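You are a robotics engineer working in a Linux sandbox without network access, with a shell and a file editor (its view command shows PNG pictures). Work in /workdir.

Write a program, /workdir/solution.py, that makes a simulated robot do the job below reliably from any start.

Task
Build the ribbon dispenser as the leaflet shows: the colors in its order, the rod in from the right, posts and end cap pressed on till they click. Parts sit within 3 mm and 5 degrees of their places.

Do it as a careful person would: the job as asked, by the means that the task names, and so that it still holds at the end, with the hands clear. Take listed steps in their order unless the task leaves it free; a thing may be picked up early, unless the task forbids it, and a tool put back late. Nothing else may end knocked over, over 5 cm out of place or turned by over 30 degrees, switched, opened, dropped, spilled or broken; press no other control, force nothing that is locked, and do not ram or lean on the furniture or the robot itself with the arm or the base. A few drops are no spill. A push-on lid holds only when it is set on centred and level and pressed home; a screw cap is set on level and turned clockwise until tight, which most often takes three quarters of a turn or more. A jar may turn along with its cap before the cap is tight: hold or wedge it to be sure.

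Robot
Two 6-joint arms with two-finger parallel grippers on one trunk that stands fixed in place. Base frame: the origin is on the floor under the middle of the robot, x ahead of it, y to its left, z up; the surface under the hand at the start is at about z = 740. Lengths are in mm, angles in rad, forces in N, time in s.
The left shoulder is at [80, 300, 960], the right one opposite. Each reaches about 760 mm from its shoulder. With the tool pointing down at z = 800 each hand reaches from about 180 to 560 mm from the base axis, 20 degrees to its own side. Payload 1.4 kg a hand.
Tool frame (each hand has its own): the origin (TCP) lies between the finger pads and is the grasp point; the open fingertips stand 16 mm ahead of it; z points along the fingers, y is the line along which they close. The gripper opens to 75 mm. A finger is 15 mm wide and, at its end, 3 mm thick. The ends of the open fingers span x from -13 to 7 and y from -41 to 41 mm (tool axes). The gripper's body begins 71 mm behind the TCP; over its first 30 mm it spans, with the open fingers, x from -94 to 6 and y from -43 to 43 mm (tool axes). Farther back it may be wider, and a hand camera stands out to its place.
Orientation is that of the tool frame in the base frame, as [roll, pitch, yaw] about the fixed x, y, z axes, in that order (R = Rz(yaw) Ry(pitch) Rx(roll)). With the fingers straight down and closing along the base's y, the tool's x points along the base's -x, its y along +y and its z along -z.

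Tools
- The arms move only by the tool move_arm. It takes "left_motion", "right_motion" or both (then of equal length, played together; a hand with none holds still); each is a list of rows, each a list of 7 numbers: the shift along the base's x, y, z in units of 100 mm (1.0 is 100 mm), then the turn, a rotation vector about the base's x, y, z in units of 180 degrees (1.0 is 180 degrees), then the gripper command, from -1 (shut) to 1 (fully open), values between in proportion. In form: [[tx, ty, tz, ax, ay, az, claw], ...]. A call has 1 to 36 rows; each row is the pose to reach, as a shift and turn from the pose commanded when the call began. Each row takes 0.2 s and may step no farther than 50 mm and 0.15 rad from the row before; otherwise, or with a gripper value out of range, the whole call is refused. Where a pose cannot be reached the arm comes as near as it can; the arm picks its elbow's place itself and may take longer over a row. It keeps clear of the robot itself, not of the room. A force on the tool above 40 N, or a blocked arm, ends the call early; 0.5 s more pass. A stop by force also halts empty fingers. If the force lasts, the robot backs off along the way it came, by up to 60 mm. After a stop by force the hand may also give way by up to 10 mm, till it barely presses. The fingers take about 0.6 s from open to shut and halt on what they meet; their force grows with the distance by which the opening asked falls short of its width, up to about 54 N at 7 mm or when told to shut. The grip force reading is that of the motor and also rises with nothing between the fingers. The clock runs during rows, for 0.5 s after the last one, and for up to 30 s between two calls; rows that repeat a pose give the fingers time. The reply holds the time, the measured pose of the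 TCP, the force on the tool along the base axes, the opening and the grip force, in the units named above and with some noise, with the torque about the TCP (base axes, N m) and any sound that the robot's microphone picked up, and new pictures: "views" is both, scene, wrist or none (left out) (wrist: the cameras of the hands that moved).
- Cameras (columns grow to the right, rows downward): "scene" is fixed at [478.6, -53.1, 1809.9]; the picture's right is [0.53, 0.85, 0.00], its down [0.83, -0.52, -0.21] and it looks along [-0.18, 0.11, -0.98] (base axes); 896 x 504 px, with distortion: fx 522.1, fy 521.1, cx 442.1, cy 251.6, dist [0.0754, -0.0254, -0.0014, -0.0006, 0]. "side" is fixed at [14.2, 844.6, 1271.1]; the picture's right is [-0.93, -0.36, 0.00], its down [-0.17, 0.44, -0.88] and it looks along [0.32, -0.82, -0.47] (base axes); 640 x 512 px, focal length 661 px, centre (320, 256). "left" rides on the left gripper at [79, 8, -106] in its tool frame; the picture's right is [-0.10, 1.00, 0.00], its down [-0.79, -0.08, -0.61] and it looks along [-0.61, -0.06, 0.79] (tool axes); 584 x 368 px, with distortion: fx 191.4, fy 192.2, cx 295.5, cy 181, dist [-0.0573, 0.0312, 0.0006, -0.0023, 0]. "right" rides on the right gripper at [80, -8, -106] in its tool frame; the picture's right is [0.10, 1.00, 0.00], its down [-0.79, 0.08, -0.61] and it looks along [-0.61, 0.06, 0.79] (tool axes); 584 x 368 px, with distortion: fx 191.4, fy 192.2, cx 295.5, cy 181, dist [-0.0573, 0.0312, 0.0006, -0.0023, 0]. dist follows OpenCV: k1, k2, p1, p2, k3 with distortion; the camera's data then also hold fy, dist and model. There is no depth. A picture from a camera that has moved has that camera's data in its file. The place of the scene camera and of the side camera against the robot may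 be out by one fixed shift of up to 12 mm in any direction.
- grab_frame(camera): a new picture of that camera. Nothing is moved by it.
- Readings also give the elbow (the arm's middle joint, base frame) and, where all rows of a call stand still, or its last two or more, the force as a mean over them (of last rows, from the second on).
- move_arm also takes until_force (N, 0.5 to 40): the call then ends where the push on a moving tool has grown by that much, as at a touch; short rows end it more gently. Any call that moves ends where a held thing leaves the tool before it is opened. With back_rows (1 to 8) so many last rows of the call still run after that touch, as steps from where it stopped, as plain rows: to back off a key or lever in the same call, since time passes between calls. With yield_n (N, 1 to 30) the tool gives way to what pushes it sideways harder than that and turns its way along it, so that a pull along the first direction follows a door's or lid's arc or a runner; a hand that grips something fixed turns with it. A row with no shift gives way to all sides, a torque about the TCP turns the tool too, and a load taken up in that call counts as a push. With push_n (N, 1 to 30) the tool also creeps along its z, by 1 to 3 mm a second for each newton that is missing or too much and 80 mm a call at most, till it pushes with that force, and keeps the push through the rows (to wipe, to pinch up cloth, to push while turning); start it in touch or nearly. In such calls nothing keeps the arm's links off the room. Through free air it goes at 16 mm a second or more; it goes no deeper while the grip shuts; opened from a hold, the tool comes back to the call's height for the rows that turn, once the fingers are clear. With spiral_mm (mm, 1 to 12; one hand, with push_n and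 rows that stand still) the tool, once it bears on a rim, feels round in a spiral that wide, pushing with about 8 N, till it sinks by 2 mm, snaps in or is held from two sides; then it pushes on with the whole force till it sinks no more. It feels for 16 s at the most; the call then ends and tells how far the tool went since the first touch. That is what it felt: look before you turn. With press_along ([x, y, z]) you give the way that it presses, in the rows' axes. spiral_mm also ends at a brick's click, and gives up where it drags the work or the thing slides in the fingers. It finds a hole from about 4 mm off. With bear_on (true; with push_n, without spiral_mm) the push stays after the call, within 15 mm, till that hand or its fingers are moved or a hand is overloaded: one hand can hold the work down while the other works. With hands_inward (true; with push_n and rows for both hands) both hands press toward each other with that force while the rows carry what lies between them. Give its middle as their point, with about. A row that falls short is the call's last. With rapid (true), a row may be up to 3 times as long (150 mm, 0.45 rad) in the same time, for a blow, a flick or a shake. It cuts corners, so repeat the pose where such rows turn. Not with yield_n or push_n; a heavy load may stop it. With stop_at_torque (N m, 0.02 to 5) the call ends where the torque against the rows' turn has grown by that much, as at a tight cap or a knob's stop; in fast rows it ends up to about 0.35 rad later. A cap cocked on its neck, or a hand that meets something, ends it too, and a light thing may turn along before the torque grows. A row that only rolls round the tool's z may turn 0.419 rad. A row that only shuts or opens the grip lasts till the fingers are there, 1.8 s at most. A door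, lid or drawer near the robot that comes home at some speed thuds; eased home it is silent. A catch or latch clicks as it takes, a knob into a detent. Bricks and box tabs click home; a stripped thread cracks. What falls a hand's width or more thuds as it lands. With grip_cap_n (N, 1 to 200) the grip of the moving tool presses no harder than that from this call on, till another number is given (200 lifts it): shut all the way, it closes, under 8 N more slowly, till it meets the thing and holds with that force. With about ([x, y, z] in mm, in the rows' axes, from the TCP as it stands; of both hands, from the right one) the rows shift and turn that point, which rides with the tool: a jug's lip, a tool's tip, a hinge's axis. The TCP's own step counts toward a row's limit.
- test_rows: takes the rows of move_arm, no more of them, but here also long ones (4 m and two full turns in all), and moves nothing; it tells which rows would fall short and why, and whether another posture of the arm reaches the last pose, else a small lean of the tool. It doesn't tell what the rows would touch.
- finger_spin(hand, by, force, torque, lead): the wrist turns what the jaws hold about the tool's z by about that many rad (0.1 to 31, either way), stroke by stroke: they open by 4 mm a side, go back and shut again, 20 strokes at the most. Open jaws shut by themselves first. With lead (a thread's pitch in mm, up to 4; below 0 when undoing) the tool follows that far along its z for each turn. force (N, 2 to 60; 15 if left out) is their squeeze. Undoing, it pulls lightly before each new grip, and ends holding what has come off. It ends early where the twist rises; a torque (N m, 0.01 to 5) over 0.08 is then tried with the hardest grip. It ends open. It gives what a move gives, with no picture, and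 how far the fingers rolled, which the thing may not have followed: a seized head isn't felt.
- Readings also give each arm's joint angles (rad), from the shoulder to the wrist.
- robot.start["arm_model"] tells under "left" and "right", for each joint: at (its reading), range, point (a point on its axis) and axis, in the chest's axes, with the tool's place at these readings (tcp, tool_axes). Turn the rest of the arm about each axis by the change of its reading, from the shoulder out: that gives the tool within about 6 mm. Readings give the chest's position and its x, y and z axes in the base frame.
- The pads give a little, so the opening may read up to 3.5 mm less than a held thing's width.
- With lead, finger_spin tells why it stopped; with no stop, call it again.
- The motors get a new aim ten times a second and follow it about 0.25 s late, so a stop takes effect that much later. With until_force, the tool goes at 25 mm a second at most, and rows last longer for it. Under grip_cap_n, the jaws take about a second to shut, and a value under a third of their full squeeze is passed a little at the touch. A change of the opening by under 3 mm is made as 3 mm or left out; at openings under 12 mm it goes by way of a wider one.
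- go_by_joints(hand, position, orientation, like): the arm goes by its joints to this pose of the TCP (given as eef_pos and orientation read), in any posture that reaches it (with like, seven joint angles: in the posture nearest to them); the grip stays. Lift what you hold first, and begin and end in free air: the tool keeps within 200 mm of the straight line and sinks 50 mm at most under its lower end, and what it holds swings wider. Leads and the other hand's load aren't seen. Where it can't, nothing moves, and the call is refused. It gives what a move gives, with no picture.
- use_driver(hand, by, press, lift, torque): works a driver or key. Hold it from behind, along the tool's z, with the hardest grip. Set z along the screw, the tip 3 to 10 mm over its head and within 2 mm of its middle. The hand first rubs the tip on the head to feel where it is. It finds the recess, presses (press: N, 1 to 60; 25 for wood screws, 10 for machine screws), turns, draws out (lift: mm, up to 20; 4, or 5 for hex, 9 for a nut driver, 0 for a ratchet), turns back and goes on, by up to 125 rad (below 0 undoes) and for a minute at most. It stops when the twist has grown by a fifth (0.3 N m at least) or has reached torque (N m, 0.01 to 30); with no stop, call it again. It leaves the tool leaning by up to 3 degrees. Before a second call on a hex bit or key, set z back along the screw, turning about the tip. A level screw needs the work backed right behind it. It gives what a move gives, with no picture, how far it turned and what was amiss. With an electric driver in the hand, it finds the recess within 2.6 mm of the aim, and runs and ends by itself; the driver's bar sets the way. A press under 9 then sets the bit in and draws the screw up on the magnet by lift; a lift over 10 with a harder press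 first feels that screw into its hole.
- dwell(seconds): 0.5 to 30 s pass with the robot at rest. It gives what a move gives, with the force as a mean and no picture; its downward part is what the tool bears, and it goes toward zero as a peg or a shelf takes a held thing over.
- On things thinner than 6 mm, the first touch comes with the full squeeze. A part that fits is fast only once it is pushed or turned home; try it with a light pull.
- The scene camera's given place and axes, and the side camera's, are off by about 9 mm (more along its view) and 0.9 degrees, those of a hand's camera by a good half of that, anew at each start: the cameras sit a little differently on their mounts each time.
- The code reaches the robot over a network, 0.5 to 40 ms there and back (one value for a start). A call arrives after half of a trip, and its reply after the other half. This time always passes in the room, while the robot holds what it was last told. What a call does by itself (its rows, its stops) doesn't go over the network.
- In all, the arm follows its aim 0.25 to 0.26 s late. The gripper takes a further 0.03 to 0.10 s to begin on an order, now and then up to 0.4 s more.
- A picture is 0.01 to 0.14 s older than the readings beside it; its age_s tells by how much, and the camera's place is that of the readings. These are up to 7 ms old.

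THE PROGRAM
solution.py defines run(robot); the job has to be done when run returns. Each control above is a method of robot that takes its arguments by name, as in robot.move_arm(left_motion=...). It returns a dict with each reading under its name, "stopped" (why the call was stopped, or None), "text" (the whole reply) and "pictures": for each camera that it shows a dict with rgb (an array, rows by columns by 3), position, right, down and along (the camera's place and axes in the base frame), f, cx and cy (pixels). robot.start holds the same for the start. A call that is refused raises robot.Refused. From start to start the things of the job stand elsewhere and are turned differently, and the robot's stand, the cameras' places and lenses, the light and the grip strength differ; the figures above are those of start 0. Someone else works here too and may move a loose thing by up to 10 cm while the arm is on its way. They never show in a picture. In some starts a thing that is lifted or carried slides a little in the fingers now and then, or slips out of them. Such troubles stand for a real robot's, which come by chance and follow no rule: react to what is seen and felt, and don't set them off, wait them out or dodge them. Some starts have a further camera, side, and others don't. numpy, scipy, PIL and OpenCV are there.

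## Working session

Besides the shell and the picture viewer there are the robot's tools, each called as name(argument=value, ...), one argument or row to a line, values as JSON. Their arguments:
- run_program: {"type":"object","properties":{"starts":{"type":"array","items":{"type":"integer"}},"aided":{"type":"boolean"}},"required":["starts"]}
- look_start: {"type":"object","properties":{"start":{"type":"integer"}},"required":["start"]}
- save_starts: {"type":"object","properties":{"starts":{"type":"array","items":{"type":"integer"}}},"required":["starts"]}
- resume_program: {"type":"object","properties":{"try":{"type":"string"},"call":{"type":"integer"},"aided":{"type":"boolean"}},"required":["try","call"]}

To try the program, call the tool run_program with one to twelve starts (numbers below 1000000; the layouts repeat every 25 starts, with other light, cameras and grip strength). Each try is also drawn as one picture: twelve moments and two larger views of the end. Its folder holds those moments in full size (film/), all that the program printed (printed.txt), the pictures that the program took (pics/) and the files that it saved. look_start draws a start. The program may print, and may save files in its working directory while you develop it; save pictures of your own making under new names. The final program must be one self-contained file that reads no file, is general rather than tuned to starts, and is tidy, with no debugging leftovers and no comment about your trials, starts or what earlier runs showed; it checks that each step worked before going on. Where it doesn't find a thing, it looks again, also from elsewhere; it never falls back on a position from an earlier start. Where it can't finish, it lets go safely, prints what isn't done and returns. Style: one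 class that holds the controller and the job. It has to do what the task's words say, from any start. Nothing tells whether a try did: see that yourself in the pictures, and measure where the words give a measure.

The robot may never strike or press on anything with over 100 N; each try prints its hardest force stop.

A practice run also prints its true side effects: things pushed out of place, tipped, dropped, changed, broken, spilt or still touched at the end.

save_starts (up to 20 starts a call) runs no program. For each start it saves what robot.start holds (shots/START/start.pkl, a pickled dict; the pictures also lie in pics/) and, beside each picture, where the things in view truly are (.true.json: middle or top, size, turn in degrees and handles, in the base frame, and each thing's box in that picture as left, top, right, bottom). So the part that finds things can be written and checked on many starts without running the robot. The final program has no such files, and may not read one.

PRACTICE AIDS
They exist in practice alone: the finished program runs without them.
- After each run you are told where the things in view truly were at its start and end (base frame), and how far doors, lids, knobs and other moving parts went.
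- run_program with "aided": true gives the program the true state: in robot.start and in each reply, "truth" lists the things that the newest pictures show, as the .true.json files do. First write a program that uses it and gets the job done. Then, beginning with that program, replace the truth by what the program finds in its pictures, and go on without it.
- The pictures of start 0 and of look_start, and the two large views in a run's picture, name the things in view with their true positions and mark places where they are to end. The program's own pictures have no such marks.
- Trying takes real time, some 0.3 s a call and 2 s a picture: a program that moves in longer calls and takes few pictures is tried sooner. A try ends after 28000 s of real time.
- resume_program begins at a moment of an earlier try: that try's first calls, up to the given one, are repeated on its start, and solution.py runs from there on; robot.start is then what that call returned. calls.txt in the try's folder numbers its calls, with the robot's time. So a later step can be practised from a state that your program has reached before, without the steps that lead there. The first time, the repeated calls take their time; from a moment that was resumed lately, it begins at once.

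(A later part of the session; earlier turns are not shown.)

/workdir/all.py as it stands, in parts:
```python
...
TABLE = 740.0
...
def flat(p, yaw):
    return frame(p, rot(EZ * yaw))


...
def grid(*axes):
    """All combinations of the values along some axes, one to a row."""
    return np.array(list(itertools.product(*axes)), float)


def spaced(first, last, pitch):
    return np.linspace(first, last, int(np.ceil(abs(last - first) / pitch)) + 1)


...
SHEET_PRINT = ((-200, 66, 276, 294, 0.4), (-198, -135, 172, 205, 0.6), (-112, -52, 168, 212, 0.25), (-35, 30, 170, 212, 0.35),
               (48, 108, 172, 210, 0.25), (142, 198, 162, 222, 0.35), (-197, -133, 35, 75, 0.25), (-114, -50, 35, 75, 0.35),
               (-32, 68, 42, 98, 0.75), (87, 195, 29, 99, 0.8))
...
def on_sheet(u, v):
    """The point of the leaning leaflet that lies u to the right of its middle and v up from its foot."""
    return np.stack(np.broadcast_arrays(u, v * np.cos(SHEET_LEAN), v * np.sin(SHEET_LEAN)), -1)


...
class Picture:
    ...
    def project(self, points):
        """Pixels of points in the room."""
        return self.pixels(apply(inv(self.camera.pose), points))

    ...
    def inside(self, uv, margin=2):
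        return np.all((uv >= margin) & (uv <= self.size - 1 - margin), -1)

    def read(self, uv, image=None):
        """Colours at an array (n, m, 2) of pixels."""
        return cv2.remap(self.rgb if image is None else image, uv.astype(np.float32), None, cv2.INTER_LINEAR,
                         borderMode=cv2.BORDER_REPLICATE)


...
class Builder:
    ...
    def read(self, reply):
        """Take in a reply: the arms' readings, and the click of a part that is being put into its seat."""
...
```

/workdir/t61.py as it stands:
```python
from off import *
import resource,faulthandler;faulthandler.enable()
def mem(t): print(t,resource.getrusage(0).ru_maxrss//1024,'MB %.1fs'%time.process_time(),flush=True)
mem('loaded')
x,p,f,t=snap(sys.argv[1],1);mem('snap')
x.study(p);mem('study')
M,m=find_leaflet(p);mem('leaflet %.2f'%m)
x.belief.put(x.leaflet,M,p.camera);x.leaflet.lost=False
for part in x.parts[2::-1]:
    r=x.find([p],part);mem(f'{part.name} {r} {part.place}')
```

```bash
cd /workdir; cat src/a_geo.py src/c_view.py
```

```text
import contextlib
import functools
import itertools

import cv2
import numpy as np
from scipy.linalg import block_diag
from scipy.spatial import ConvexHull, cKDTree
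from scipy.spatial.transform import Rotation

DEG = np.pi / 180
EX, EY, EZ = np.eye(3)
TABLE = 740.0


# ---------------------------------------------------------------- rigid motions

def unit(v):
    v = np.asarray(v, float)
    return v / np.maximum(np.linalg.norm(v, axis=-1, keepdims=True), 1e-12)


def rot(v):
    """The rotation matrix of a rotation vector."""
    return cv2.Rodrigues(np.asarray(v, float))[0]


def rotvec(R):
    return Rotation.from_matrix(R).as_rotvec()


def frame(p=(0, 0, 0), R=None):
    M = np.eye(4)
    M[:3, 3] = p
    if R is not None:
        M[:3, :3] = R
    return M


def flat(p, yaw):
    return frame(p, rot(EZ * yaw))


def inv(M):
    return frame(-M[:3, :3].T @ M[:3, 3], M[:3, :3].T)


def apply(M, P):
    return np.asarray(P, float) @ M[:3, :3].T + M[:3, 3]


def apply_all(frames, P):
    return P @ frames[:, :3, :3].transpose(0, 2, 1) + frames[:, None, :3, 3]


def nudge(d):
    """The motion of six numbers: a shift and a rotation vector."""
    return frame(d[:3], rot(d[3:]))


def gap(A, B):
    """The six numbers that lead from frame A to frame B, in A's axes."""
    D = inv(A) @ B
    return np.r_[D[:3, 3], rotvec(D[:3, :3])]


def adjoint(M):
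    """Takes a small motion in the axes of frame M to the same motion about the origin."""
    A = np.zeros((6, 6))
    A[:3, :3] = A[3:, 3:] = M[:3, :3]
    A[:3, 3:] = np.cross(M[:3, 3], M[:3, :3].T).T
    return A


def shifted(M, d):
    """One frame or an array of them, shifted by d."""
    M = M.copy()
    M[..., :3, 3] += d
    return M


def turn_onto(a, b):
    """The least rotation that takes direction a to direction b."""
    return rot(unit(np.cross(a, b)) * np.arctan2(np.linalg.norm(np.cross(a, b)), np.dot(a, b)))


def grid(*axes):
    """All combinations of the values along some axes, one to a row."""
    return np.array(list(itertools.product(*axes)), float)


def spaced(first, last, pitch):
    return np.linspace(first, last, int(np.ceil(abs(last - first) / pitch)) + 1)


def yaw_of(M):
    return np.arctan2(M[1, 0], M[0, 0])


def wrap(a):
    return (a + np.pi) % (2 * np.pi) - np.pi


def squared(R):
    u, _, v = np.linalg.svd(R)
    return u @ v


def sigma(shift, turn):
    """Standard deviations of a pose from millimetres and degrees."""
    return np.r_[np.broadcast_to(shift, 3), np.broadcast_to(turn, 3) * DEG].astype(float)


# ---------------------------------------------------------------- pictures

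class Picture:
    """One picture with its lens, its camera and the hands that may show in it. `pose` is the camera's frame as the robot gave it."""

    def __init__(self, data, camera=None, hands=()):
        self.rgb, self.camera, self.hands = np.asarray(data["rgb"], np.float32), camera, list(hands)
        self.focal = np.array([data["f"], data.get("fy", data["f"])], float)
        self.centre = np.array([data["cx"], data["cy"]], float) - 0.5
        self.lens = np.array(data.get("dist", np.zeros(5)), float)
        self.size, self.tint = np.array(self.rgb.shape[1::-1]), None
        self.pose = frame(data["position"], squared(np.array([data["right"], data["down"], data["along"]]).T))
        corners = self.rays(np.array([(0, 0), (1, 0), (0, 1), (1, 1)]) * self.size)
        self.field = (corners[:, :2] / corners[:, 2:]).max(0), (corners[:, :2] / corners[:, 2:]).min(0)

    def freeze(self):
        """Keep the camera and the hands where they are now, so that the picture stays of use when the arms move on."""
        self.camera, *self.hands = (Body(body.name, body.solids, body.pose) for body in [self.camera] + self.hands)
        return self

    def bend(self, xy):
        k1, k2, p1, p2, k3 = self.lens
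        x, y = xy[..., 0], xy[..., 1]
        r = x * x + y * y
        g = 1 + r * (k1 + r * (k2 + r * k3))
        return np.stack([x * g + 2 * p1 * x * y + p2 * (r + 2 * x * x), y * g + p1 * (r + 2 * y * y) + 2 * p2 * x * y], -1)

    def pixels(self, Q):
        """Pixels of points in the camera's frame; those out of its field are held near its rim."""
        xy = Q[..., :2] / np.maximum(Q[..., 2:], 1e-3)
        return self.bend(np.clip(xy, 1.25 * self.field[1], 1.25 * self.field[0])) * self.focal + self.centre

    def rays(self, uv):
        """Unit rays through pixels, in the camera's frame."""
        aim = (np.asarray(uv, float) - self.centre) / self.focal
        xy = aim.copy()
        for _ in range(12):
            xy += 0.7 * (aim - self.bend(xy))
        return unit(np.concatenate([xy, np.ones_like(xy[..., :1])], -1))

    def project(self, points):
        """Pixels of points in the room."""
        return self.pixels(apply(inv(self.camera.pose), points))

    def trace(self, uv, bodies):
        """What shows at some pixels: their rays in the room's axes, and all that `cast` tells."""
        rays = self.rays(uv) @ self.camera.pose[:3, :3].T
        return rays, *cast(bodies, self.camera.place, rays)

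    def extent(self, part):
        """A measure of how large a part shows."""
        points = apply(part.pose, part.points)
        return np.sum(self.inside(self.project(points)) / np.linalg.norm(points - self.camera.place, axis=1))

    def inside(self, uv, margin=2):
        return np.all((uv >= margin) & (uv <= self.size - 1 - margin), -1)

    def read(self, uv, image=None):
        """Colours at an array (n, m, 2) of pixels."""
        return cv2.remap(self.rgb if image is None else image, uv.astype(np.float32), None, cv2.INTER_LINEAR,
                         borderMode=cv2.BORDER_REPLICATE)


class Body:
    """A thing, a hand or a camera. `local` is its frame in that of its parent; `glare` is by how much reflections shift its edges."""

    def __init__(self, name, solids=(), local=None, parent=None):
        self.name, self.solids, self.parent = name, list(solids), parent
        self.local = np.eye(4) if local is None else local
        self.state, self.lost, self.glare, self.plate = None, False, 0.0, False

    @property
    def pose(self):
        return self.local if self.parent is None else self.parent.pose @ self.local

    @property
    def place(self):
        return self.pose[:3, 3]

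    def line(self):
        """The body and those that it rides on."""
        return [self] + ([] if self.parent is None else self.parent.line())

    def twists(self):
        """How each of the body's own unknowns moves it, as columns of twists about the origin."""
        return adjoint(self.pose)

    def correct(self, d):
        self.local = self.local @ nudge(d)


def cast(bodies, eye, rays):
    """What rays from one point meet first: distance, index of the body, material and the face's upward part."""
    with np.errstate(divide="ignore"):
        depth = np.where(rays[:, 2] < 0, (TABLE - eye[2]) / rays[:, 2], np.inf)
    owner = np.full(len(rays), -1)
    material = np.where(np.isfinite(depth), MATERIAL["table"], MATERIAL["unknown"])
    upward = np.ones(len(rays))
    for index, body in enumerate(bodies):
        M = body.pose
        start, local = M[:3, :3].T @ (eye - M[:3, 3]), rays @ M[:3, :3]
        for solid in body.solids:
            to = solid.middle - start
            spare = to @ to - solid.radius ** 2
            near = np.flatnonzero(local @ to > np.sqrt(spare)) if spare > 0 else np.arange(len(rays))
            room = solid.offsets - solid.normals @ start
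            front = np.flatnonzero(room < 0)
            if not len(near) or not len(front):
                continue
            slope = local[near] @ solid.normals.T
            enter = room[front] / np.minimum(slope[:, front], -1e-9)
            face, t = enter.argmax(1), enter.max(1)
            hit = (t < depth[near]) & np.all(slope * t[:, None] <= room + 1e-4, 1)
            where = near[hit]
            depth[where], owner[where], material[where] = t[hit], index, solid.material
            upward[where] = solid.normals[front[face[hit]]] @ M[2, :3]
    return depth, owner, material, upward


def expected_tint(material, upward):
    """Mean and spread of the colour of faces; those that look sideways get less light."""
    tint, spread = TINT[material].copy(), TINT_SPREAD[material].copy()
    aside = np.clip(1 - upward, 0, 1.2)
    tint[:, 0] -= 0.5 * aside ** 1.3
    spread = np.hypot(spread, aside[:, None] * (0.2, 0.03, 0.04))
    return tint, spread


class Edges:
    """Points on the edges of bodies as a camera should see them, with the change of colour across each.

    Where the colours on the two sides are much alike, the edge is `vague`: any step in brightness will do.
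    """

    def __init__(self, picture, bodies, scene, spacing=3.0):
        self.picture = picture
        to_eye = inv(picture.camera.pose)
        found = [self.outline(k, solid, to_eye @ body.pose, spacing)
                 for k, body in enumerate(bodies) for solid in body.solids if solid.trust > 0]
        self.body, self.trust, self.girth, self.point, self.pixel, self.normal, far = (np.concatenate(part) for part in zip(*found))
        across = np.concatenate([self.pixel + s * self.normal for s in (0, -1.3, 1.3)])
        depth, owner, material, upward = (a.reshape(3, -1) for a in picture.trace(across, scene)[1:])
        (tint_a, spread_a), (tint_b, spread_b) = (expected_tint(material[s], upward[s]) for s in (1, 2))
        step, variance = tint_b - tint_a, spread_a ** 2 + spread_b ** 2 + 0.015 ** 2
        contrast = np.sqrt(np.sum(step ** 2 / variance, 1))
        own, streak = np.array([scene.index(b) for b in bodies])[self.body], self.girth > 0
        self.girth *= picture.focal[0] / far
        self.vague, self.outward = (contrast < 2.5) | streak, ((owner[1] == own).astype(float) - (owner[2] == own)) * ~streak
        self.filter = np.where(self.vague[:, None], (2.0, 3.3, 1.4), (step / variance) @ TO_TINT / np.maximum(contrast, 1)[:, None] ** 2)
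        self.trust *= np.where(streak, 1, np.clip(contrast / 4, 0.3, 1))
        clear = np.all((owner[1:] == own) | (depth[1:] > far - 3 - 0.03 * far), 0) & np.any(owner[1:] == own, 0) & (depth[0] > far - 0.6)
        marked = np.all(material[1:] != MATERIAL["unknown"], 0) & ((contrast > 1.3) | (material[1] != material[2]))
        self.keep(np.where(streak, owner[0] == own, clear & marked))

    def outline(self, k, solid, M, spacing):
        """Evenly spaced points on the outline and the creases of one solid, or on its core; its frame in the camera is M."""
        front = solid.normals @ inv(M)[:3, 3] > solid.offsets
        a, b = front[solid.face_a], front[solid.face_b]
        ends = solid.core if solid.girth else solid.ends[(a != b) | (a & b & solid.sharp)]
        cuts = np.ceil(np.linalg.norm(ends[:, 1] - ends[:, 0], axis=1) / 8).astype(int)
        edge = np.repeat(np.arange(len(ends)), cuts)
        step = (ends[edge, 1] - ends[edge, 0]) / cuts[edge, None]
        begin = ends[edge, 0] + step * (np.arange(len(edge)) - (np.cumsum(cuts) - cuts)[edge])[:, None]
        near, far = (self.picture.pixels(apply(M, P)) for P in (begin, begin + step))
        length = np.linalg.norm(far - near, axis=1) * (self.picture.inside(near) | self.picture.inside(far))
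        total = np.cumsum(length)
        marks = np.arange(spacing / 2, total[-1] if len(total) else 0, spacing)
        at = np.searchsorted(total, marks)
        point = begin[at] + step[at] * (1 - (total[at] - marks) / length[at])[:, None]
        seen = apply(M, point)
        pixel = self.picture.pixels(seen)
        along = unit(self.picture.pixels(apply(M, point + 0.02 * step[at])) - pixel)
        good = self.picture.inside(pixel, 4) & (seen[:, 2] > 15)
        n = good.sum()
        return (np.full(n, k), np.full(n, float(solid.trust)), np.full(n, solid.girth), point[good], pixel[good],
                along[good] @ np.array([[0, 1.0], [-1, 0]]), np.linalg.norm(seen[good], axis=1))

    def keep(self, which):
        for name, value in list(vars(self).items()):
            if isinstance(value, np.ndarray):
                setattr(self, name, value[which])

    def search(self, reach, count=4):
        """The best steps of the right colour, or streaks, within `reach` pixels of each point: their offsets and worth."""
        end = np.ceil(reach + self.girth.max()) + 2
        s = np.arange(-end, end + 0.1, 0.5)
        line = self.pixel[:, None] + s[None, :, None] * self.normal[:, None]
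        along = self.normal[:, None, ::-1] * (1, -1)
        colour = sum(self.picture.read(line + t * along) for t in (-1, 0, 1)) / 3 + 6
        s, mean = s[3:-3], (colour[:, 6:] + colour[:, :-6]) / 2
        wide = np.einsum("nsc,nc->ns", np.log(colour[:, 6:] / colour[:, :-6]), self.filter)
        slopes = np.array([np.einsum("nsc,nc->ns", (colour[:, 4 + i:len(s) + 4 + i] - colour[:, 2 + i:len(s) + 2 + i]) / mean, self.filter)
                           for i in (-1, 0, 1)])
        sign = np.where(self.vague[:, None], np.sign(slopes[1]), 1)
        response, strength = slopes * sign, np.minimum(wide * sign, 2.5 * slopes[1] * sign)
        if (streak := self.girth > 0).any():
            window = np.maximum(1 - ((s[:, None] - s) / (self.girth[streak, None, None] + 1.5)) ** 2, 0)
            rise, fall = (np.einsum("nij,nj->ni", window, np.maximum(k * slopes[1, streak] - 0.1, 0)) for k in (1, -1))
            strength[streak] = 0.5 * rise * fall / (rise + fall + 1e-6)
            response[:, streak] = [np.roll(strength[streak], k, 1) for k in (1, 0, -1)]
        before, here, after = response
        peak = (here > before) & (here >= after) & self.picture.inside(line[:, 3:-3], 1)
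        strength = np.where(peak, np.clip(strength, 0, 1), 0)
        fine = 0.25 * (before - after) / np.minimum(before - 2 * here + after, -1e-9)
        order = np.argsort(-strength * np.exp(-0.5 * (s / (2 * reach)) ** 2), 1)[:, :count]
        self.offset = np.take_along_axis(s + np.clip(fine, -0.25, 0.25), order, 1)
        self.worth = np.clip((np.take_along_axis(strength, order, 1) - 0.1 - 0.1 * self.vague[:, None]) / 0.45, 0, 1)

    def match(self, moved, width):
        """For points moved along their normals: the offset of the step that suits each best, and how well (0 to 1)."""
        suit = self.worth * np.exp(-0.5 * ((self.offset - moved[:, None]) / width) ** 2)
        best = suit.argmax(1)[:, None]
        return np.take_along_axis(self.offset, best, 1)[:, 0], np.take_along_axis(suit, best, 1)[:, 0]
```

```bash
cd /workdir; cat src/c_wfind.py src/c_wparts.py
```

```text
# ---------------------------------------------------------------- finding things by their colour

def tints(picture, scene):
    """A picture's log colours against those of the table in it."""
    if picture.tint is not None:
        return picture.tint
    logs = np.log(cv2.GaussianBlur(picture.rgb, (0, 0), 0.7) + 6) @ TO_TINT.T.astype(np.float32)
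    uv = grid(*(np.arange(4, n - 4, 9) for n in picture.size)).astype(int)
    rays, depth, owner, _, _ = picture.trace(uv, scene)
    x, y, _ = (picture.camera.place + rays * np.minimum(depth, 1e4)[:, None]).T
    bare = (owner < 0) & (x > 250) & (x < 800) & (np.abs(y) < 560)
    sample = logs[uv[:, 1], uv[:, 0]][bare if bare.sum() > 20 else slice(None)][:1500]
    kin = np.exp(-0.5 * np.sum(((sample[:, None] - sample) / (0.25, 0.035, 0.035)) ** 2, 2))
    kin = kin[np.argmax(kin.sum(1) * np.exp(sample[:, 0]))]
    picture.tint = logs - kin @ sample / kin.sum()
    return picture.tint


def unlikeness(tint, material, upward=0.7):
    """The squared distance of colours from that of a material, in spreads that allow for shade and cast."""
    mean, spread = expected_tint(np.atleast_1d(material), np.atleast_1d(upward))
    return np.sum(((tint - mean) / np.hypot(spread, (0.3, 0.035, 0.04))) ** 2, -1)


def colour_gain(picture, part, others):
    """How much better a part accounts for the colours within its outline than what lies behind it, in squares of 3 pixels."""
    uv = picture.project(apply(part.pose, part.points))
    pitch = max(np.sqrt(np.prod(np.ptp(uv, axis=0)) / 1200), 1.0)
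    uv = grid(*(np.arange(low, high + 1, pitch) for low, high in zip(uv.min(0), uv.max(0))))
    uv = uv[picture.inside(uv)]
    if not len(uv):
        return 0.0
    tint = picture.read(uv[None], tints(picture, others))[0]
    _, far, _, *behind = picture.trace(uv, others)
    _, near, owner, *own = picture.trace(uv, [part])
    gain = np.minimum(unlikeness(tint, *behind), 10) - np.minimum(unlikeness(tint, *own), 10)
    return (gain - np.clip(gain, -1.3, 1.3))[(owner == 0) & (near < far)].sum() / 9 * (pitch / 3) ** 2


def coloured(picture, material, scene):
    """The pixels of a material's colour that the scene does not account for."""
    tint = tints(picture, scene)
    misfit = unlikeness(tint, material)
    v, u = np.nonzero(misfit < 7)
    *_, behind, upward = picture.trace(np.c_[u, v], scene)
    mask = np.zeros(misfit.shape, np.uint8)
    mask[v, u] = (misfit[v, u] < unlikeness(tint[v, u], behind, upward) - 2) & (behind != MATERIAL["hand"])
    return cv2.morphologyEx(mask, cv2.MORPH_OPEN, np.ones((2, 2)))


def outlined(picture, scene):
    """The pixels on edges where the scene has a plain face."""
    light = cv2.GaussianBlur(tints(picture, scene)[..., 0], (0, 0), 0.7)
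    slope = np.stack(np.gradient(light)[::-1], -1)
    v, u = np.nonzero(np.linalg.norm([slope, slope - cv2.GaussianBlur(slope, (0, 0), 4)], axis=-1).min(0) > 0.018)
    sides = [np.array(picture.trace(np.c_[u, v] + s * unit(slope[v, u]), scene)[2:]) for s in (-4, 0, 4)]
    mask = np.zeros(light.shape, np.uint8)
    mask[v, u] = np.all(np.ptp(sides, axis=0) < 0.1, 0) & (sides[1][1] < MATERIAL["hand"]) & (sides[1][2] > 0.9)
    return cv2.morphologyEx(mask, cv2.MORPH_OPEN, np.ones((2, 2)))


def patches(picture, material, scene):
    """Patches in which a thing of some material may lie, whole and cut down to what is over level ground.

    Gives each one's rays and the height under it.
    """
    masks = [(coloured(picture, material, scene), 3)]
    if material in (MATERIAL["white"], MATERIAL["steel"]):
        masks.append((outlined(picture, scene), 7))
    for mask, bridge in masks:
        v, u = np.nonzero(mask)
        rays, depth, *_ = picture.trace(np.c_[u, v], scene)
        x, y, z = (picture.camera.place + rays * np.minimum(depth, 1e4)[:, None]).T
        whole = np.full(len(z), np.inf)
        for top in (np.inf, TABLE + BOARD_TOP + 1):
            mask[v, u] = (x > 150) & (x < 950) & (np.abs(y) < 780) & (z < top)
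            count, labels = cv2.connectedComponents(cv2.dilate(mask, np.ones((bridge, bridge))))
            label = (labels * mask)[v, u]
            sizes = np.bincount(label, minlength=count)
            for k in 1 + np.flatnonzero(sizes[1:] > 9):
                if sizes[k] < 0.85 * whole[label == k].max():
                    yield rays[label == k], np.percentile(z[label == k], 30)
            whole = sizes[label]


def hull(spots):
    return cv2.convexHull(spots.astype(np.float32))


def guesses(picture, part, scene):
    """Frames in which a part would fill the patches of its colour, the likeliest first."""
    outline = np.concatenate([s.points for s in part.solids if s.material == part.solids[0].material])
    start, found = picture.camera.place, []
    for rays, floor in patches(picture, part.solids[0].material, scene):
        for stance in part.stances + (part.leans if part.stray else []):
            level = floor + np.mean(apply(stance, outline)[:, 2])
            spots = (start + rays * (level - start[2]) / rays[:, 2:])[:, :2]
            patch = hull(spots)
            middle, _, angle = cv2.minAreaRect(patch)
            for yaw in angle * DEG + part.bearings(stance):
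                M = flat((*middle, floor), yaw)
                sight = apply(M @ stance, outline) - start
                shape = (start + sight * (level - start[2]) / sight[:, 2:])[:, :2]
                size = np.ptp(shape @ M[:2, :2], axis=0)
                low, high = np.percentile(spots @ M[:2, :2], (0.3, 99.7), 0) - np.percentile(shape @ M[:2, :2], (0, 100), 0)
                if np.all((high - low > -0.65 * size) & (high - low < 1.2 * size + 10)):
                    for d in grid(*[(a, b) if abs(b - a) > 10 + 0.05 * s else ((a + b) / 2,) for a, b, s in zip(low, high, size)]):
                        guess = hull(shape + M[:2, :2] @ d)
                        both = cv2.intersectConvexConvex(guess, patch)[0]
                        found.append((both / (cv2.contourArea(guess) + cv2.contourArea(patch) - both), M @ frame((*d, 0)) @ stance))
    return [M for _, M in sorted(found, key=lambda guess: -guess[0])]


def ribbon_order(picture, scene, places):
    """The ribbon colour at each of four sets of points, or None where the picture leaves a doubt."""
    uv = picture.project(places)
    tint = picture.read(uv, tints(picture, scene))[..., 1:]
    hues = TINT[[MATERIAL[colour] for colour in RIBBONS], 1:]
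    strength = np.minimum(np.linalg.norm(tint, axis=-1) / 0.3, 1) * picture.inside(uv)
    votes = np.mean(strength[..., None] * np.exp(8 * (unit(tint) @ unit(hues).T - 1)), 1)
    ranked = sorted((votes[range(4), order].sum(), order) for order in itertools.permutations(range(4)))
    return [RIBBONS[k] for k in ranked[-1][1]] if ranked[-1][0] - ranked[-2][0] > 0.25 else None


def find_leaflet(picture):
    """The frame in which the leaflet's print matches a picture best, and how well (0 to 1)."""
    best, score = np.array([650.0, 30.0, -np.pi / 2]), 0.0
    scale = picture.focal[0] / np.linalg.norm(picture.camera.place - (*best[:2], TABLE))
    light = np.log(picture.rgb.min(2) + 20)
    dark = np.minimum(cv2.morphologyEx(light, cv2.MORPH_BLACKHAT, np.ones((int(75 * scale) | 1,) * 2)), 0.8)
    dark = np.maximum(dark - cv2.morphologyEx(dark, cv2.MORPH_OPEN, np.ones((int(25 * scale) | 1,) * 2)) / 2, 0)
    for pitch, steps in ((16.0, (15, 22, 6)), (10.0, (3, 3, 3)), (6.0, (3, 3, 3))):
        u, v = grid(spaced(-200, 200, pitch * 1.3), spaced(15, 290, pitch * 1.3)).T
        ink = sum(shade * np.clip(0.5 + np.minimum(u - a, b - u) / pitch, 0, 1) * np.clip(0.5 + np.minimum(v - c, d - v) / pitch, 0, 1)
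                  for a, b, c, d, shade in SHEET_PRINT)
        step = np.array([pitch, pitch, pitch / 160]) * (pitch / 16)
        trials = best + grid(*(np.arange(-n, n + 1) for n in steps)) * step
        turned = np.exp(1j * trials[:, 2:]) * (on_sheet(u, v)[:, :2] @ (1, 1j)) + trials[:, :2] @ [[1], [1j]]
        points = np.stack(np.broadcast_arrays(turned.real, turned.imag, TABLE + on_sheet(u, v)[:, 2]), -1)
        uv = picture.project(points)
        seen, shade = picture.inside(uv), picture.read(uv, cv2.GaussianBlur(dark, (0, 0), 0.4 * pitch * scale))
        count = seen.sum(1, keepdims=True) + 1
        a, b = (seen * (w - np.sum(w * seen, 1, keepdims=True) / count) for w in (ink, shade))
        match = np.sum(a * b, 1) / np.sqrt((np.sum(a * a, 1) + 0.5) * (np.sum(b * b, 1) + 0.5)) * seen.mean(1) ** 0.2
        best, score = trials[match.argmax()], match.max()
    return flat((*best[:2], TABLE), best[2]), score


# ---------------------------------------------------------------- the parts

def turned(axis, degrees):
    return frame(R=rot(axis * degrees * DEG))


def grips(point, across, width, depths, angles=range(0, 360, 10), demerit=0.0, way=-EZ):
    """Ways to hold a part between pads that close along `across`: the tool's frame, the width held and a demerit.

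    `point` lies that deep between the fingers, which come along `way` and turn about `across` by the angles.
    """
    down = frame(point, np.c_[np.cross(across, way), across, way])
    return [(down @ turned(EY, angle) @ frame((0, 0, -depth)), width, demerit + 0.25 * k)
            for k, depth in enumerate(depths) for angle in angles]


class Part(Body):
    """A loose thing: how it can lie, which turns leave it looking the same, and how it can be held.

    Let go at up to `rock` degrees from a stance, it falls into that stance.
    One that is `stray` has fallen and may lie anyhow, such as in one of its `leans`. The turns in `mimics` change its look but little.
    """

    def __init__(self, name, solids, stances=(np.eye(4),), axis=None, flips=(), holds=(), rock=0, glare=0.0, leans=(), mimics=()):
        super().__init__(name, solids)
        self.axis, self.glare, self.lost, self.sure, self.stray = axis, glare, True, False, False
        self.doubted, self.refuted, self.mimics = np.zeros(3), [], mimics
        self.level = len(stances) == 1 and axis is None
        points = np.concatenate([np.linspace(*edge, 2 + int(np.linalg.norm(edge[1] - edge[0]) / 8)) for s in solids for edge in s.ends])
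        self.points = points[np.unique(np.round(points / 3), axis=0, return_index=True)[1]]
        self.plate = np.ptp(points[:, 0]) < 0.2 * np.ptp(points[:, 1:], axis=0).min()
        self.stances, self.leans = ([self.grounded(M) for M in frames] for frames in (stances, leans))
        self.steady = [M for M in self.stances if (size := np.ptp(apply(M, points), axis=0))[2] < 3 * size.min()]
        self.flips = [np.eye(4)] + [turned(flip, 180) for flip in flips]
        spins = [np.eye(4)] if axis is None else [turned(axis, angle) for angle in range(0, 360, 10)]
        self.turns = np.array([flip @ spin for flip in self.flips for spin in spins])
        self.grips, self.widths, self.demerits = (np.array([hold[k] for hold in holds]) for k in range(3))
        if holds:
            apart = np.arccos(np.clip(self.grips[:, :3, 2] @ self.grips[:, :3, 2].T, -1, 1)) / DEG
            alike = (self.demerits[:, None] == self.demerits) & (apart < rock + 1)
            self.askew = np.where(alike, 0.6 * (apart / 10) ** 2, np.inf)

    def grounded(self, M):
        """A frame, shifted up or down until the part's lowest point is at height zero."""
        return shifted(M, -EZ * min(apply(M, solid.points)[:, 2].min() for solid in self.solids))

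    def bearings(self, stance):
        """The turns about the vertical that make a difference to a stance."""
        up = stance[2, :3]
        if self.axis is not None and abs(up @ self.axis) > 0.99:
            return np.zeros(1)
        return np.arange(0, 180 if any(up @ flip[:3, :3] @ up > 0.99 for flip in self.flips[1:]) else 360, 30) * DEG

    def nearest(self, goal, M):
        """Of the frames in which the part looks as in `goal`, the one that is nearest to M."""
        options = [goal @ flip for flip in self.flips]
        if self.axis is not None:
            options = [frame(G[:3, 3], turn_onto(M[:3, :3] @ self.axis, G[:3, :3] @ self.axis) @ M[:3, :3]) for G in options]
        return max(options, key=lambda G: np.sum(G[:3, :3] * M[:3, :3]))

    def play(self, shift, turn, pivot=None):
        """The motions of so many mm and degrees in the frame `pivot`, or in the room's axes; a round part has no roll."""
        motions = adjoint(inv(self.pose) @ (frame(self.place) if pivot is None else pivot)) * sigma(shift, turn)
        if self.axis is not None:
            motions[3:] -= np.outer(self.axis, self.axis @ motions[3:])
        return motions


UPRIGHT, SLANTS = np.eye(4), range(-60, 61, 10)


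def base():
    """The base is held with a fingertip in each of two slots."""
    return Part("base", base_shape(), holds=[hold for x in BAY_X for across in (EX, -EX) for hold in
                                             grips((x, SLOT_Y, BASE_TOP - 3), across, 35, [12], range(-30, 41, 10))])


def divider():
    holds = grips((0, 0, 11), EX, 6, [10], SLANTS) + grips((0, 0, 6), EY, 70, [11, 13.5, 14.8], demerit=2)
    for side in (-1, 1):
        holds += grips((0, 18 * side, 11), EX, 6, [10], range(-30, 31, 15), 1.5)
        holds += grips((0, 0, 0), side * EZ, 62, [11, 13.5, 14.8], SLANTS, 2.1, EX)
        for offset in (-19, 19):
            holds += grips((0, offset, 0), side * EZ, 62, [13.5, 14.8], range(-45, 46, 15), 2.7, EX)
        holds += grips((0, 0, -18), EY, 70, [13.5, 14.8], range(-45, 46, 15), 2.8, side * EX)
    for way in (EY, -EY, EZ, -EZ):
        holds += grips(way * (10 - np.array(DIVIDER_HALF)), EX, 6, [10], SLANTS, 3, way)
    spins = [turned(EX, spin) for spin in range(0, 360, 90)]
    leans = [turned(EY, slope) @ spin for slope in (25, 60) for spin in spins]
    return Part("divider", divider_shape(), [UPRIGHT, turned(EY, 90)], None, [EZ], holds, leans=leans, mimics=spins[1:])


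def spool(colour):
    return Part(colour + " spool", spool_shape(colour), [UPRIGHT, turned(EY, 90)], EX, [EZ],
                grips((0, 0, 21), EX, 30, [10.5], SLANTS) + grips((0, 0, 0), EY, 56, [7, 11], demerit=2)
                + grips((0, 0, 26), EX, 30, [14], range(-30, 31, 10), 12), 10, leans=[turned(EY, 25), turned(EY, 60)])


def rod():
    return Part("rod", rod_shape(), [turned(EY, -2.4)], EX, (), [hold for across in (EY, -EY) for hold in grips(
        (99, 0, 0), across, 22, [9, 11, 12.5], SLANTS) + grips((25, 0, 0), across, 6, [10, 12], SLANTS, 1)], glare=0.75)


def cap():
    return Part("end cap", cap_shape(), [UPRIGHT, turned(EY, 90), turned(EY, -90)], EX, (),
                grips((0, 0, 0), EY, 22, [8, 10, 11.5, 13]) + grips((0, 0, 0), EX, 22, [10], [0], 2) + grips((0, 0, 0), -EX, 22, [10], [0], 2),
                20, 0.5, mimics=[turned(EY, 180)])


def post():
    holds = grips((0, 0, -5), EY, 16, [8, 10, 12])
    for side in (-1, 1):
        for z, demerit in ((-11, 1.2), (1, 1.3)):
            holds += grips((0, 0, z), EY, 16, [11.5], range(-40, 41, 10), demerit, side * EX)
        holds += grips((0, 0, 0), side * EZ, 30, [9, 11], [0], 2, EX)
    return Part("post", post_shape(), [UPRIGHT, turned(EY, 90)], EZ, (), holds, 20, 0.3, mimics=[turned(EY, 180)])


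def bar():
    holds = grips((0, 0, 0), EY, 18, [8, 11, 13], SLANTS) + grips((30, 0, 0), EY, 18, [11, 13], SLANTS, 1.5)
    return Part("bar", bar_shape(), [UPRIGHT, turned(EX, 90)], None, [EX, EY, EZ], holds + grips((0, 0, 0), EZ, 9, [11], SLANTS, 2.1, EY))


class Seat:
    """Where a part belongs, in the base's axes, and by how many mm and degrees it can `rattle` there.

    It goes in along `way`, `lift` mm higher than it rests, and enters a hole at each of the `gates`, so many mm from home.
    It is let go `drop` mm from home, or pressed on if it `clicks`.
    """

    def __init__(self, name, parts, place, rattle, way, gates, lift=0.0, drop=0.0, clicks=False, arms=("left", "right")):
        self.name, self.parts, self.local, self.rattle, self.way, self.gates = name, parts, frame(place), rattle, way, gates
        self.lift, self.drop, self.clicks, self.arms = lift, drop, clicks, arms
        self.search, self.halt, self.probe = (0.75, 4, 9 if clicks else 7) if way[2] else (1.3, 7, 7 if clicks else 11)
        self.part, self.clicked, self.presses = None, False, 0

    def holds(self):
        return bool(self.part or self.clicked)

    def before(self, left, aside=0, twist=0):
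        """The part's frame on its way in, `left` mm from home."""
        return shifted(self.local @ frame(R=rot(twist * self.way)), aside + self.lift * EZ - left * self.way)
```

```bash
cd /workdir; python3 - <<'E'
from ed import *
s=open('src/c_wfind.py').read()
a=s.index('def find_leaflet(picture):')
new='''def print_match(picture, dark, trials, points, ink):
    """How well the ink at some points of the leaflet goes with a picture's dark marks, for rows of x, y and turn."""
    spots = np.exp(1j * trials[:, 2:]) * (points[:, :2] @ (1, 1j)) + trials[:, :2] @ [[1], [1j]]
    uv = picture.project(np.stack(np.broadcast_arrays(spots.real, spots.imag, TABLE + points[:, 2]), -1))
    seen = picture.inside(uv)
    count = seen.sum(1, keepdims=True) + 1
    a, b = (seen * (w - np.sum(w * seen, 1, keepdims=True) / count) for w in (ink, picture.read(uv, dark)))
    return np.sum(a * b, 1) / np.sqrt((np.sum(a * a, 1) + 0.5) * (np.sum(b * b, 1) + 0.5)) * seen.mean(1) ** 0.2


def find_leaflet(picture):
    """The frame in which the leaflet's print matches a picture best, and how well (0 to 1)."""
    best, score = np.array([650.0, 30.0, -np.pi / 2]), 0.0
    scale = picture.focal[0] / np.linalg.norm(picture.camera.place - (*best[:2], TABLE))
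    light = np.log(picture.rgb.min(2) + 20)
    dark = np.minimum(cv2.morphologyEx(light, cv2.MORPH_BLACKHAT, np.ones((int(75 * scale) | 1,) * 2)), 0.8)
    dark = np.maximum(dark - cv2.morphologyEx(dark, cv2.MORPH_OPEN, np.ones((int(25 * scale) | 1,) * 2)) / 2, 0)
    for pitch, steps in ((16.0, (15, 22, 6)), (10.0, (3, 3, 3)), (6.0, (3, 3, 3))):
        u, v = grid(spaced(-200, 200, pitch * 1.3), spaced(15, 290, pitch * 1.3)).T
        ink = sum(shade * np.clip(0.5 + np.minimum(u - a, b - u) / pitch, 0, 1) * np.clip(0.5 + np.minimum(v - c, d - v) / pitch, 0, 1)
                  for a, b, c, d, shade in SHEET_PRINT)
        step = np.array([pitch, pitch, pitch / 160]) * (pitch / 16)
        trials = best + grid(*(np.arange(-n, n + 1) for n in steps)) * step
        blurred = cv2.GaussianBlur(dark, (0, 0), 0.4 * pitch * scale)
        match = np.concatenate([print_match(picture, blurred, some, on_sheet(u, v), ink) for some in np.array_split(trials, 2 * steps[0] + 1)])
        best, score = trials[match.argmax()], match.max()
    return flat((*best[:2], TABLE), best[2]), score
'''
open('src/c_wfind.py','w').write(s[:a]+new)
E
./mk.sh; python3 t61.py 038_start64; python3 t61.py 038_start63
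```

```text
loaded 77 MB 0.6s
snap 103 MB 0.8s
study 104 MB 0.8s
leaflet 0.69 137 MB 1.6s
rod board True [ 388.09 -123.7   740.  ] 195 MB 5.5s
spool board False [400.   0. 740.] 202 MB 9.4s
base True [349.18 136.15 740.  ] 202 MB 10.2s
loaded 78 MB 0.5s
snap 103 MB 0.7s
study 104 MB 0.7s
leaflet 0.74 137 MB 1.6s
rod board True [ 478.81 -305.55  740.  ] 221 MB 5.4s
spool board True [406.18 298.35 740.  ] 221 MB 9.5s
base True [441.81  17.62 740.01] 221 MB 10.6s
```

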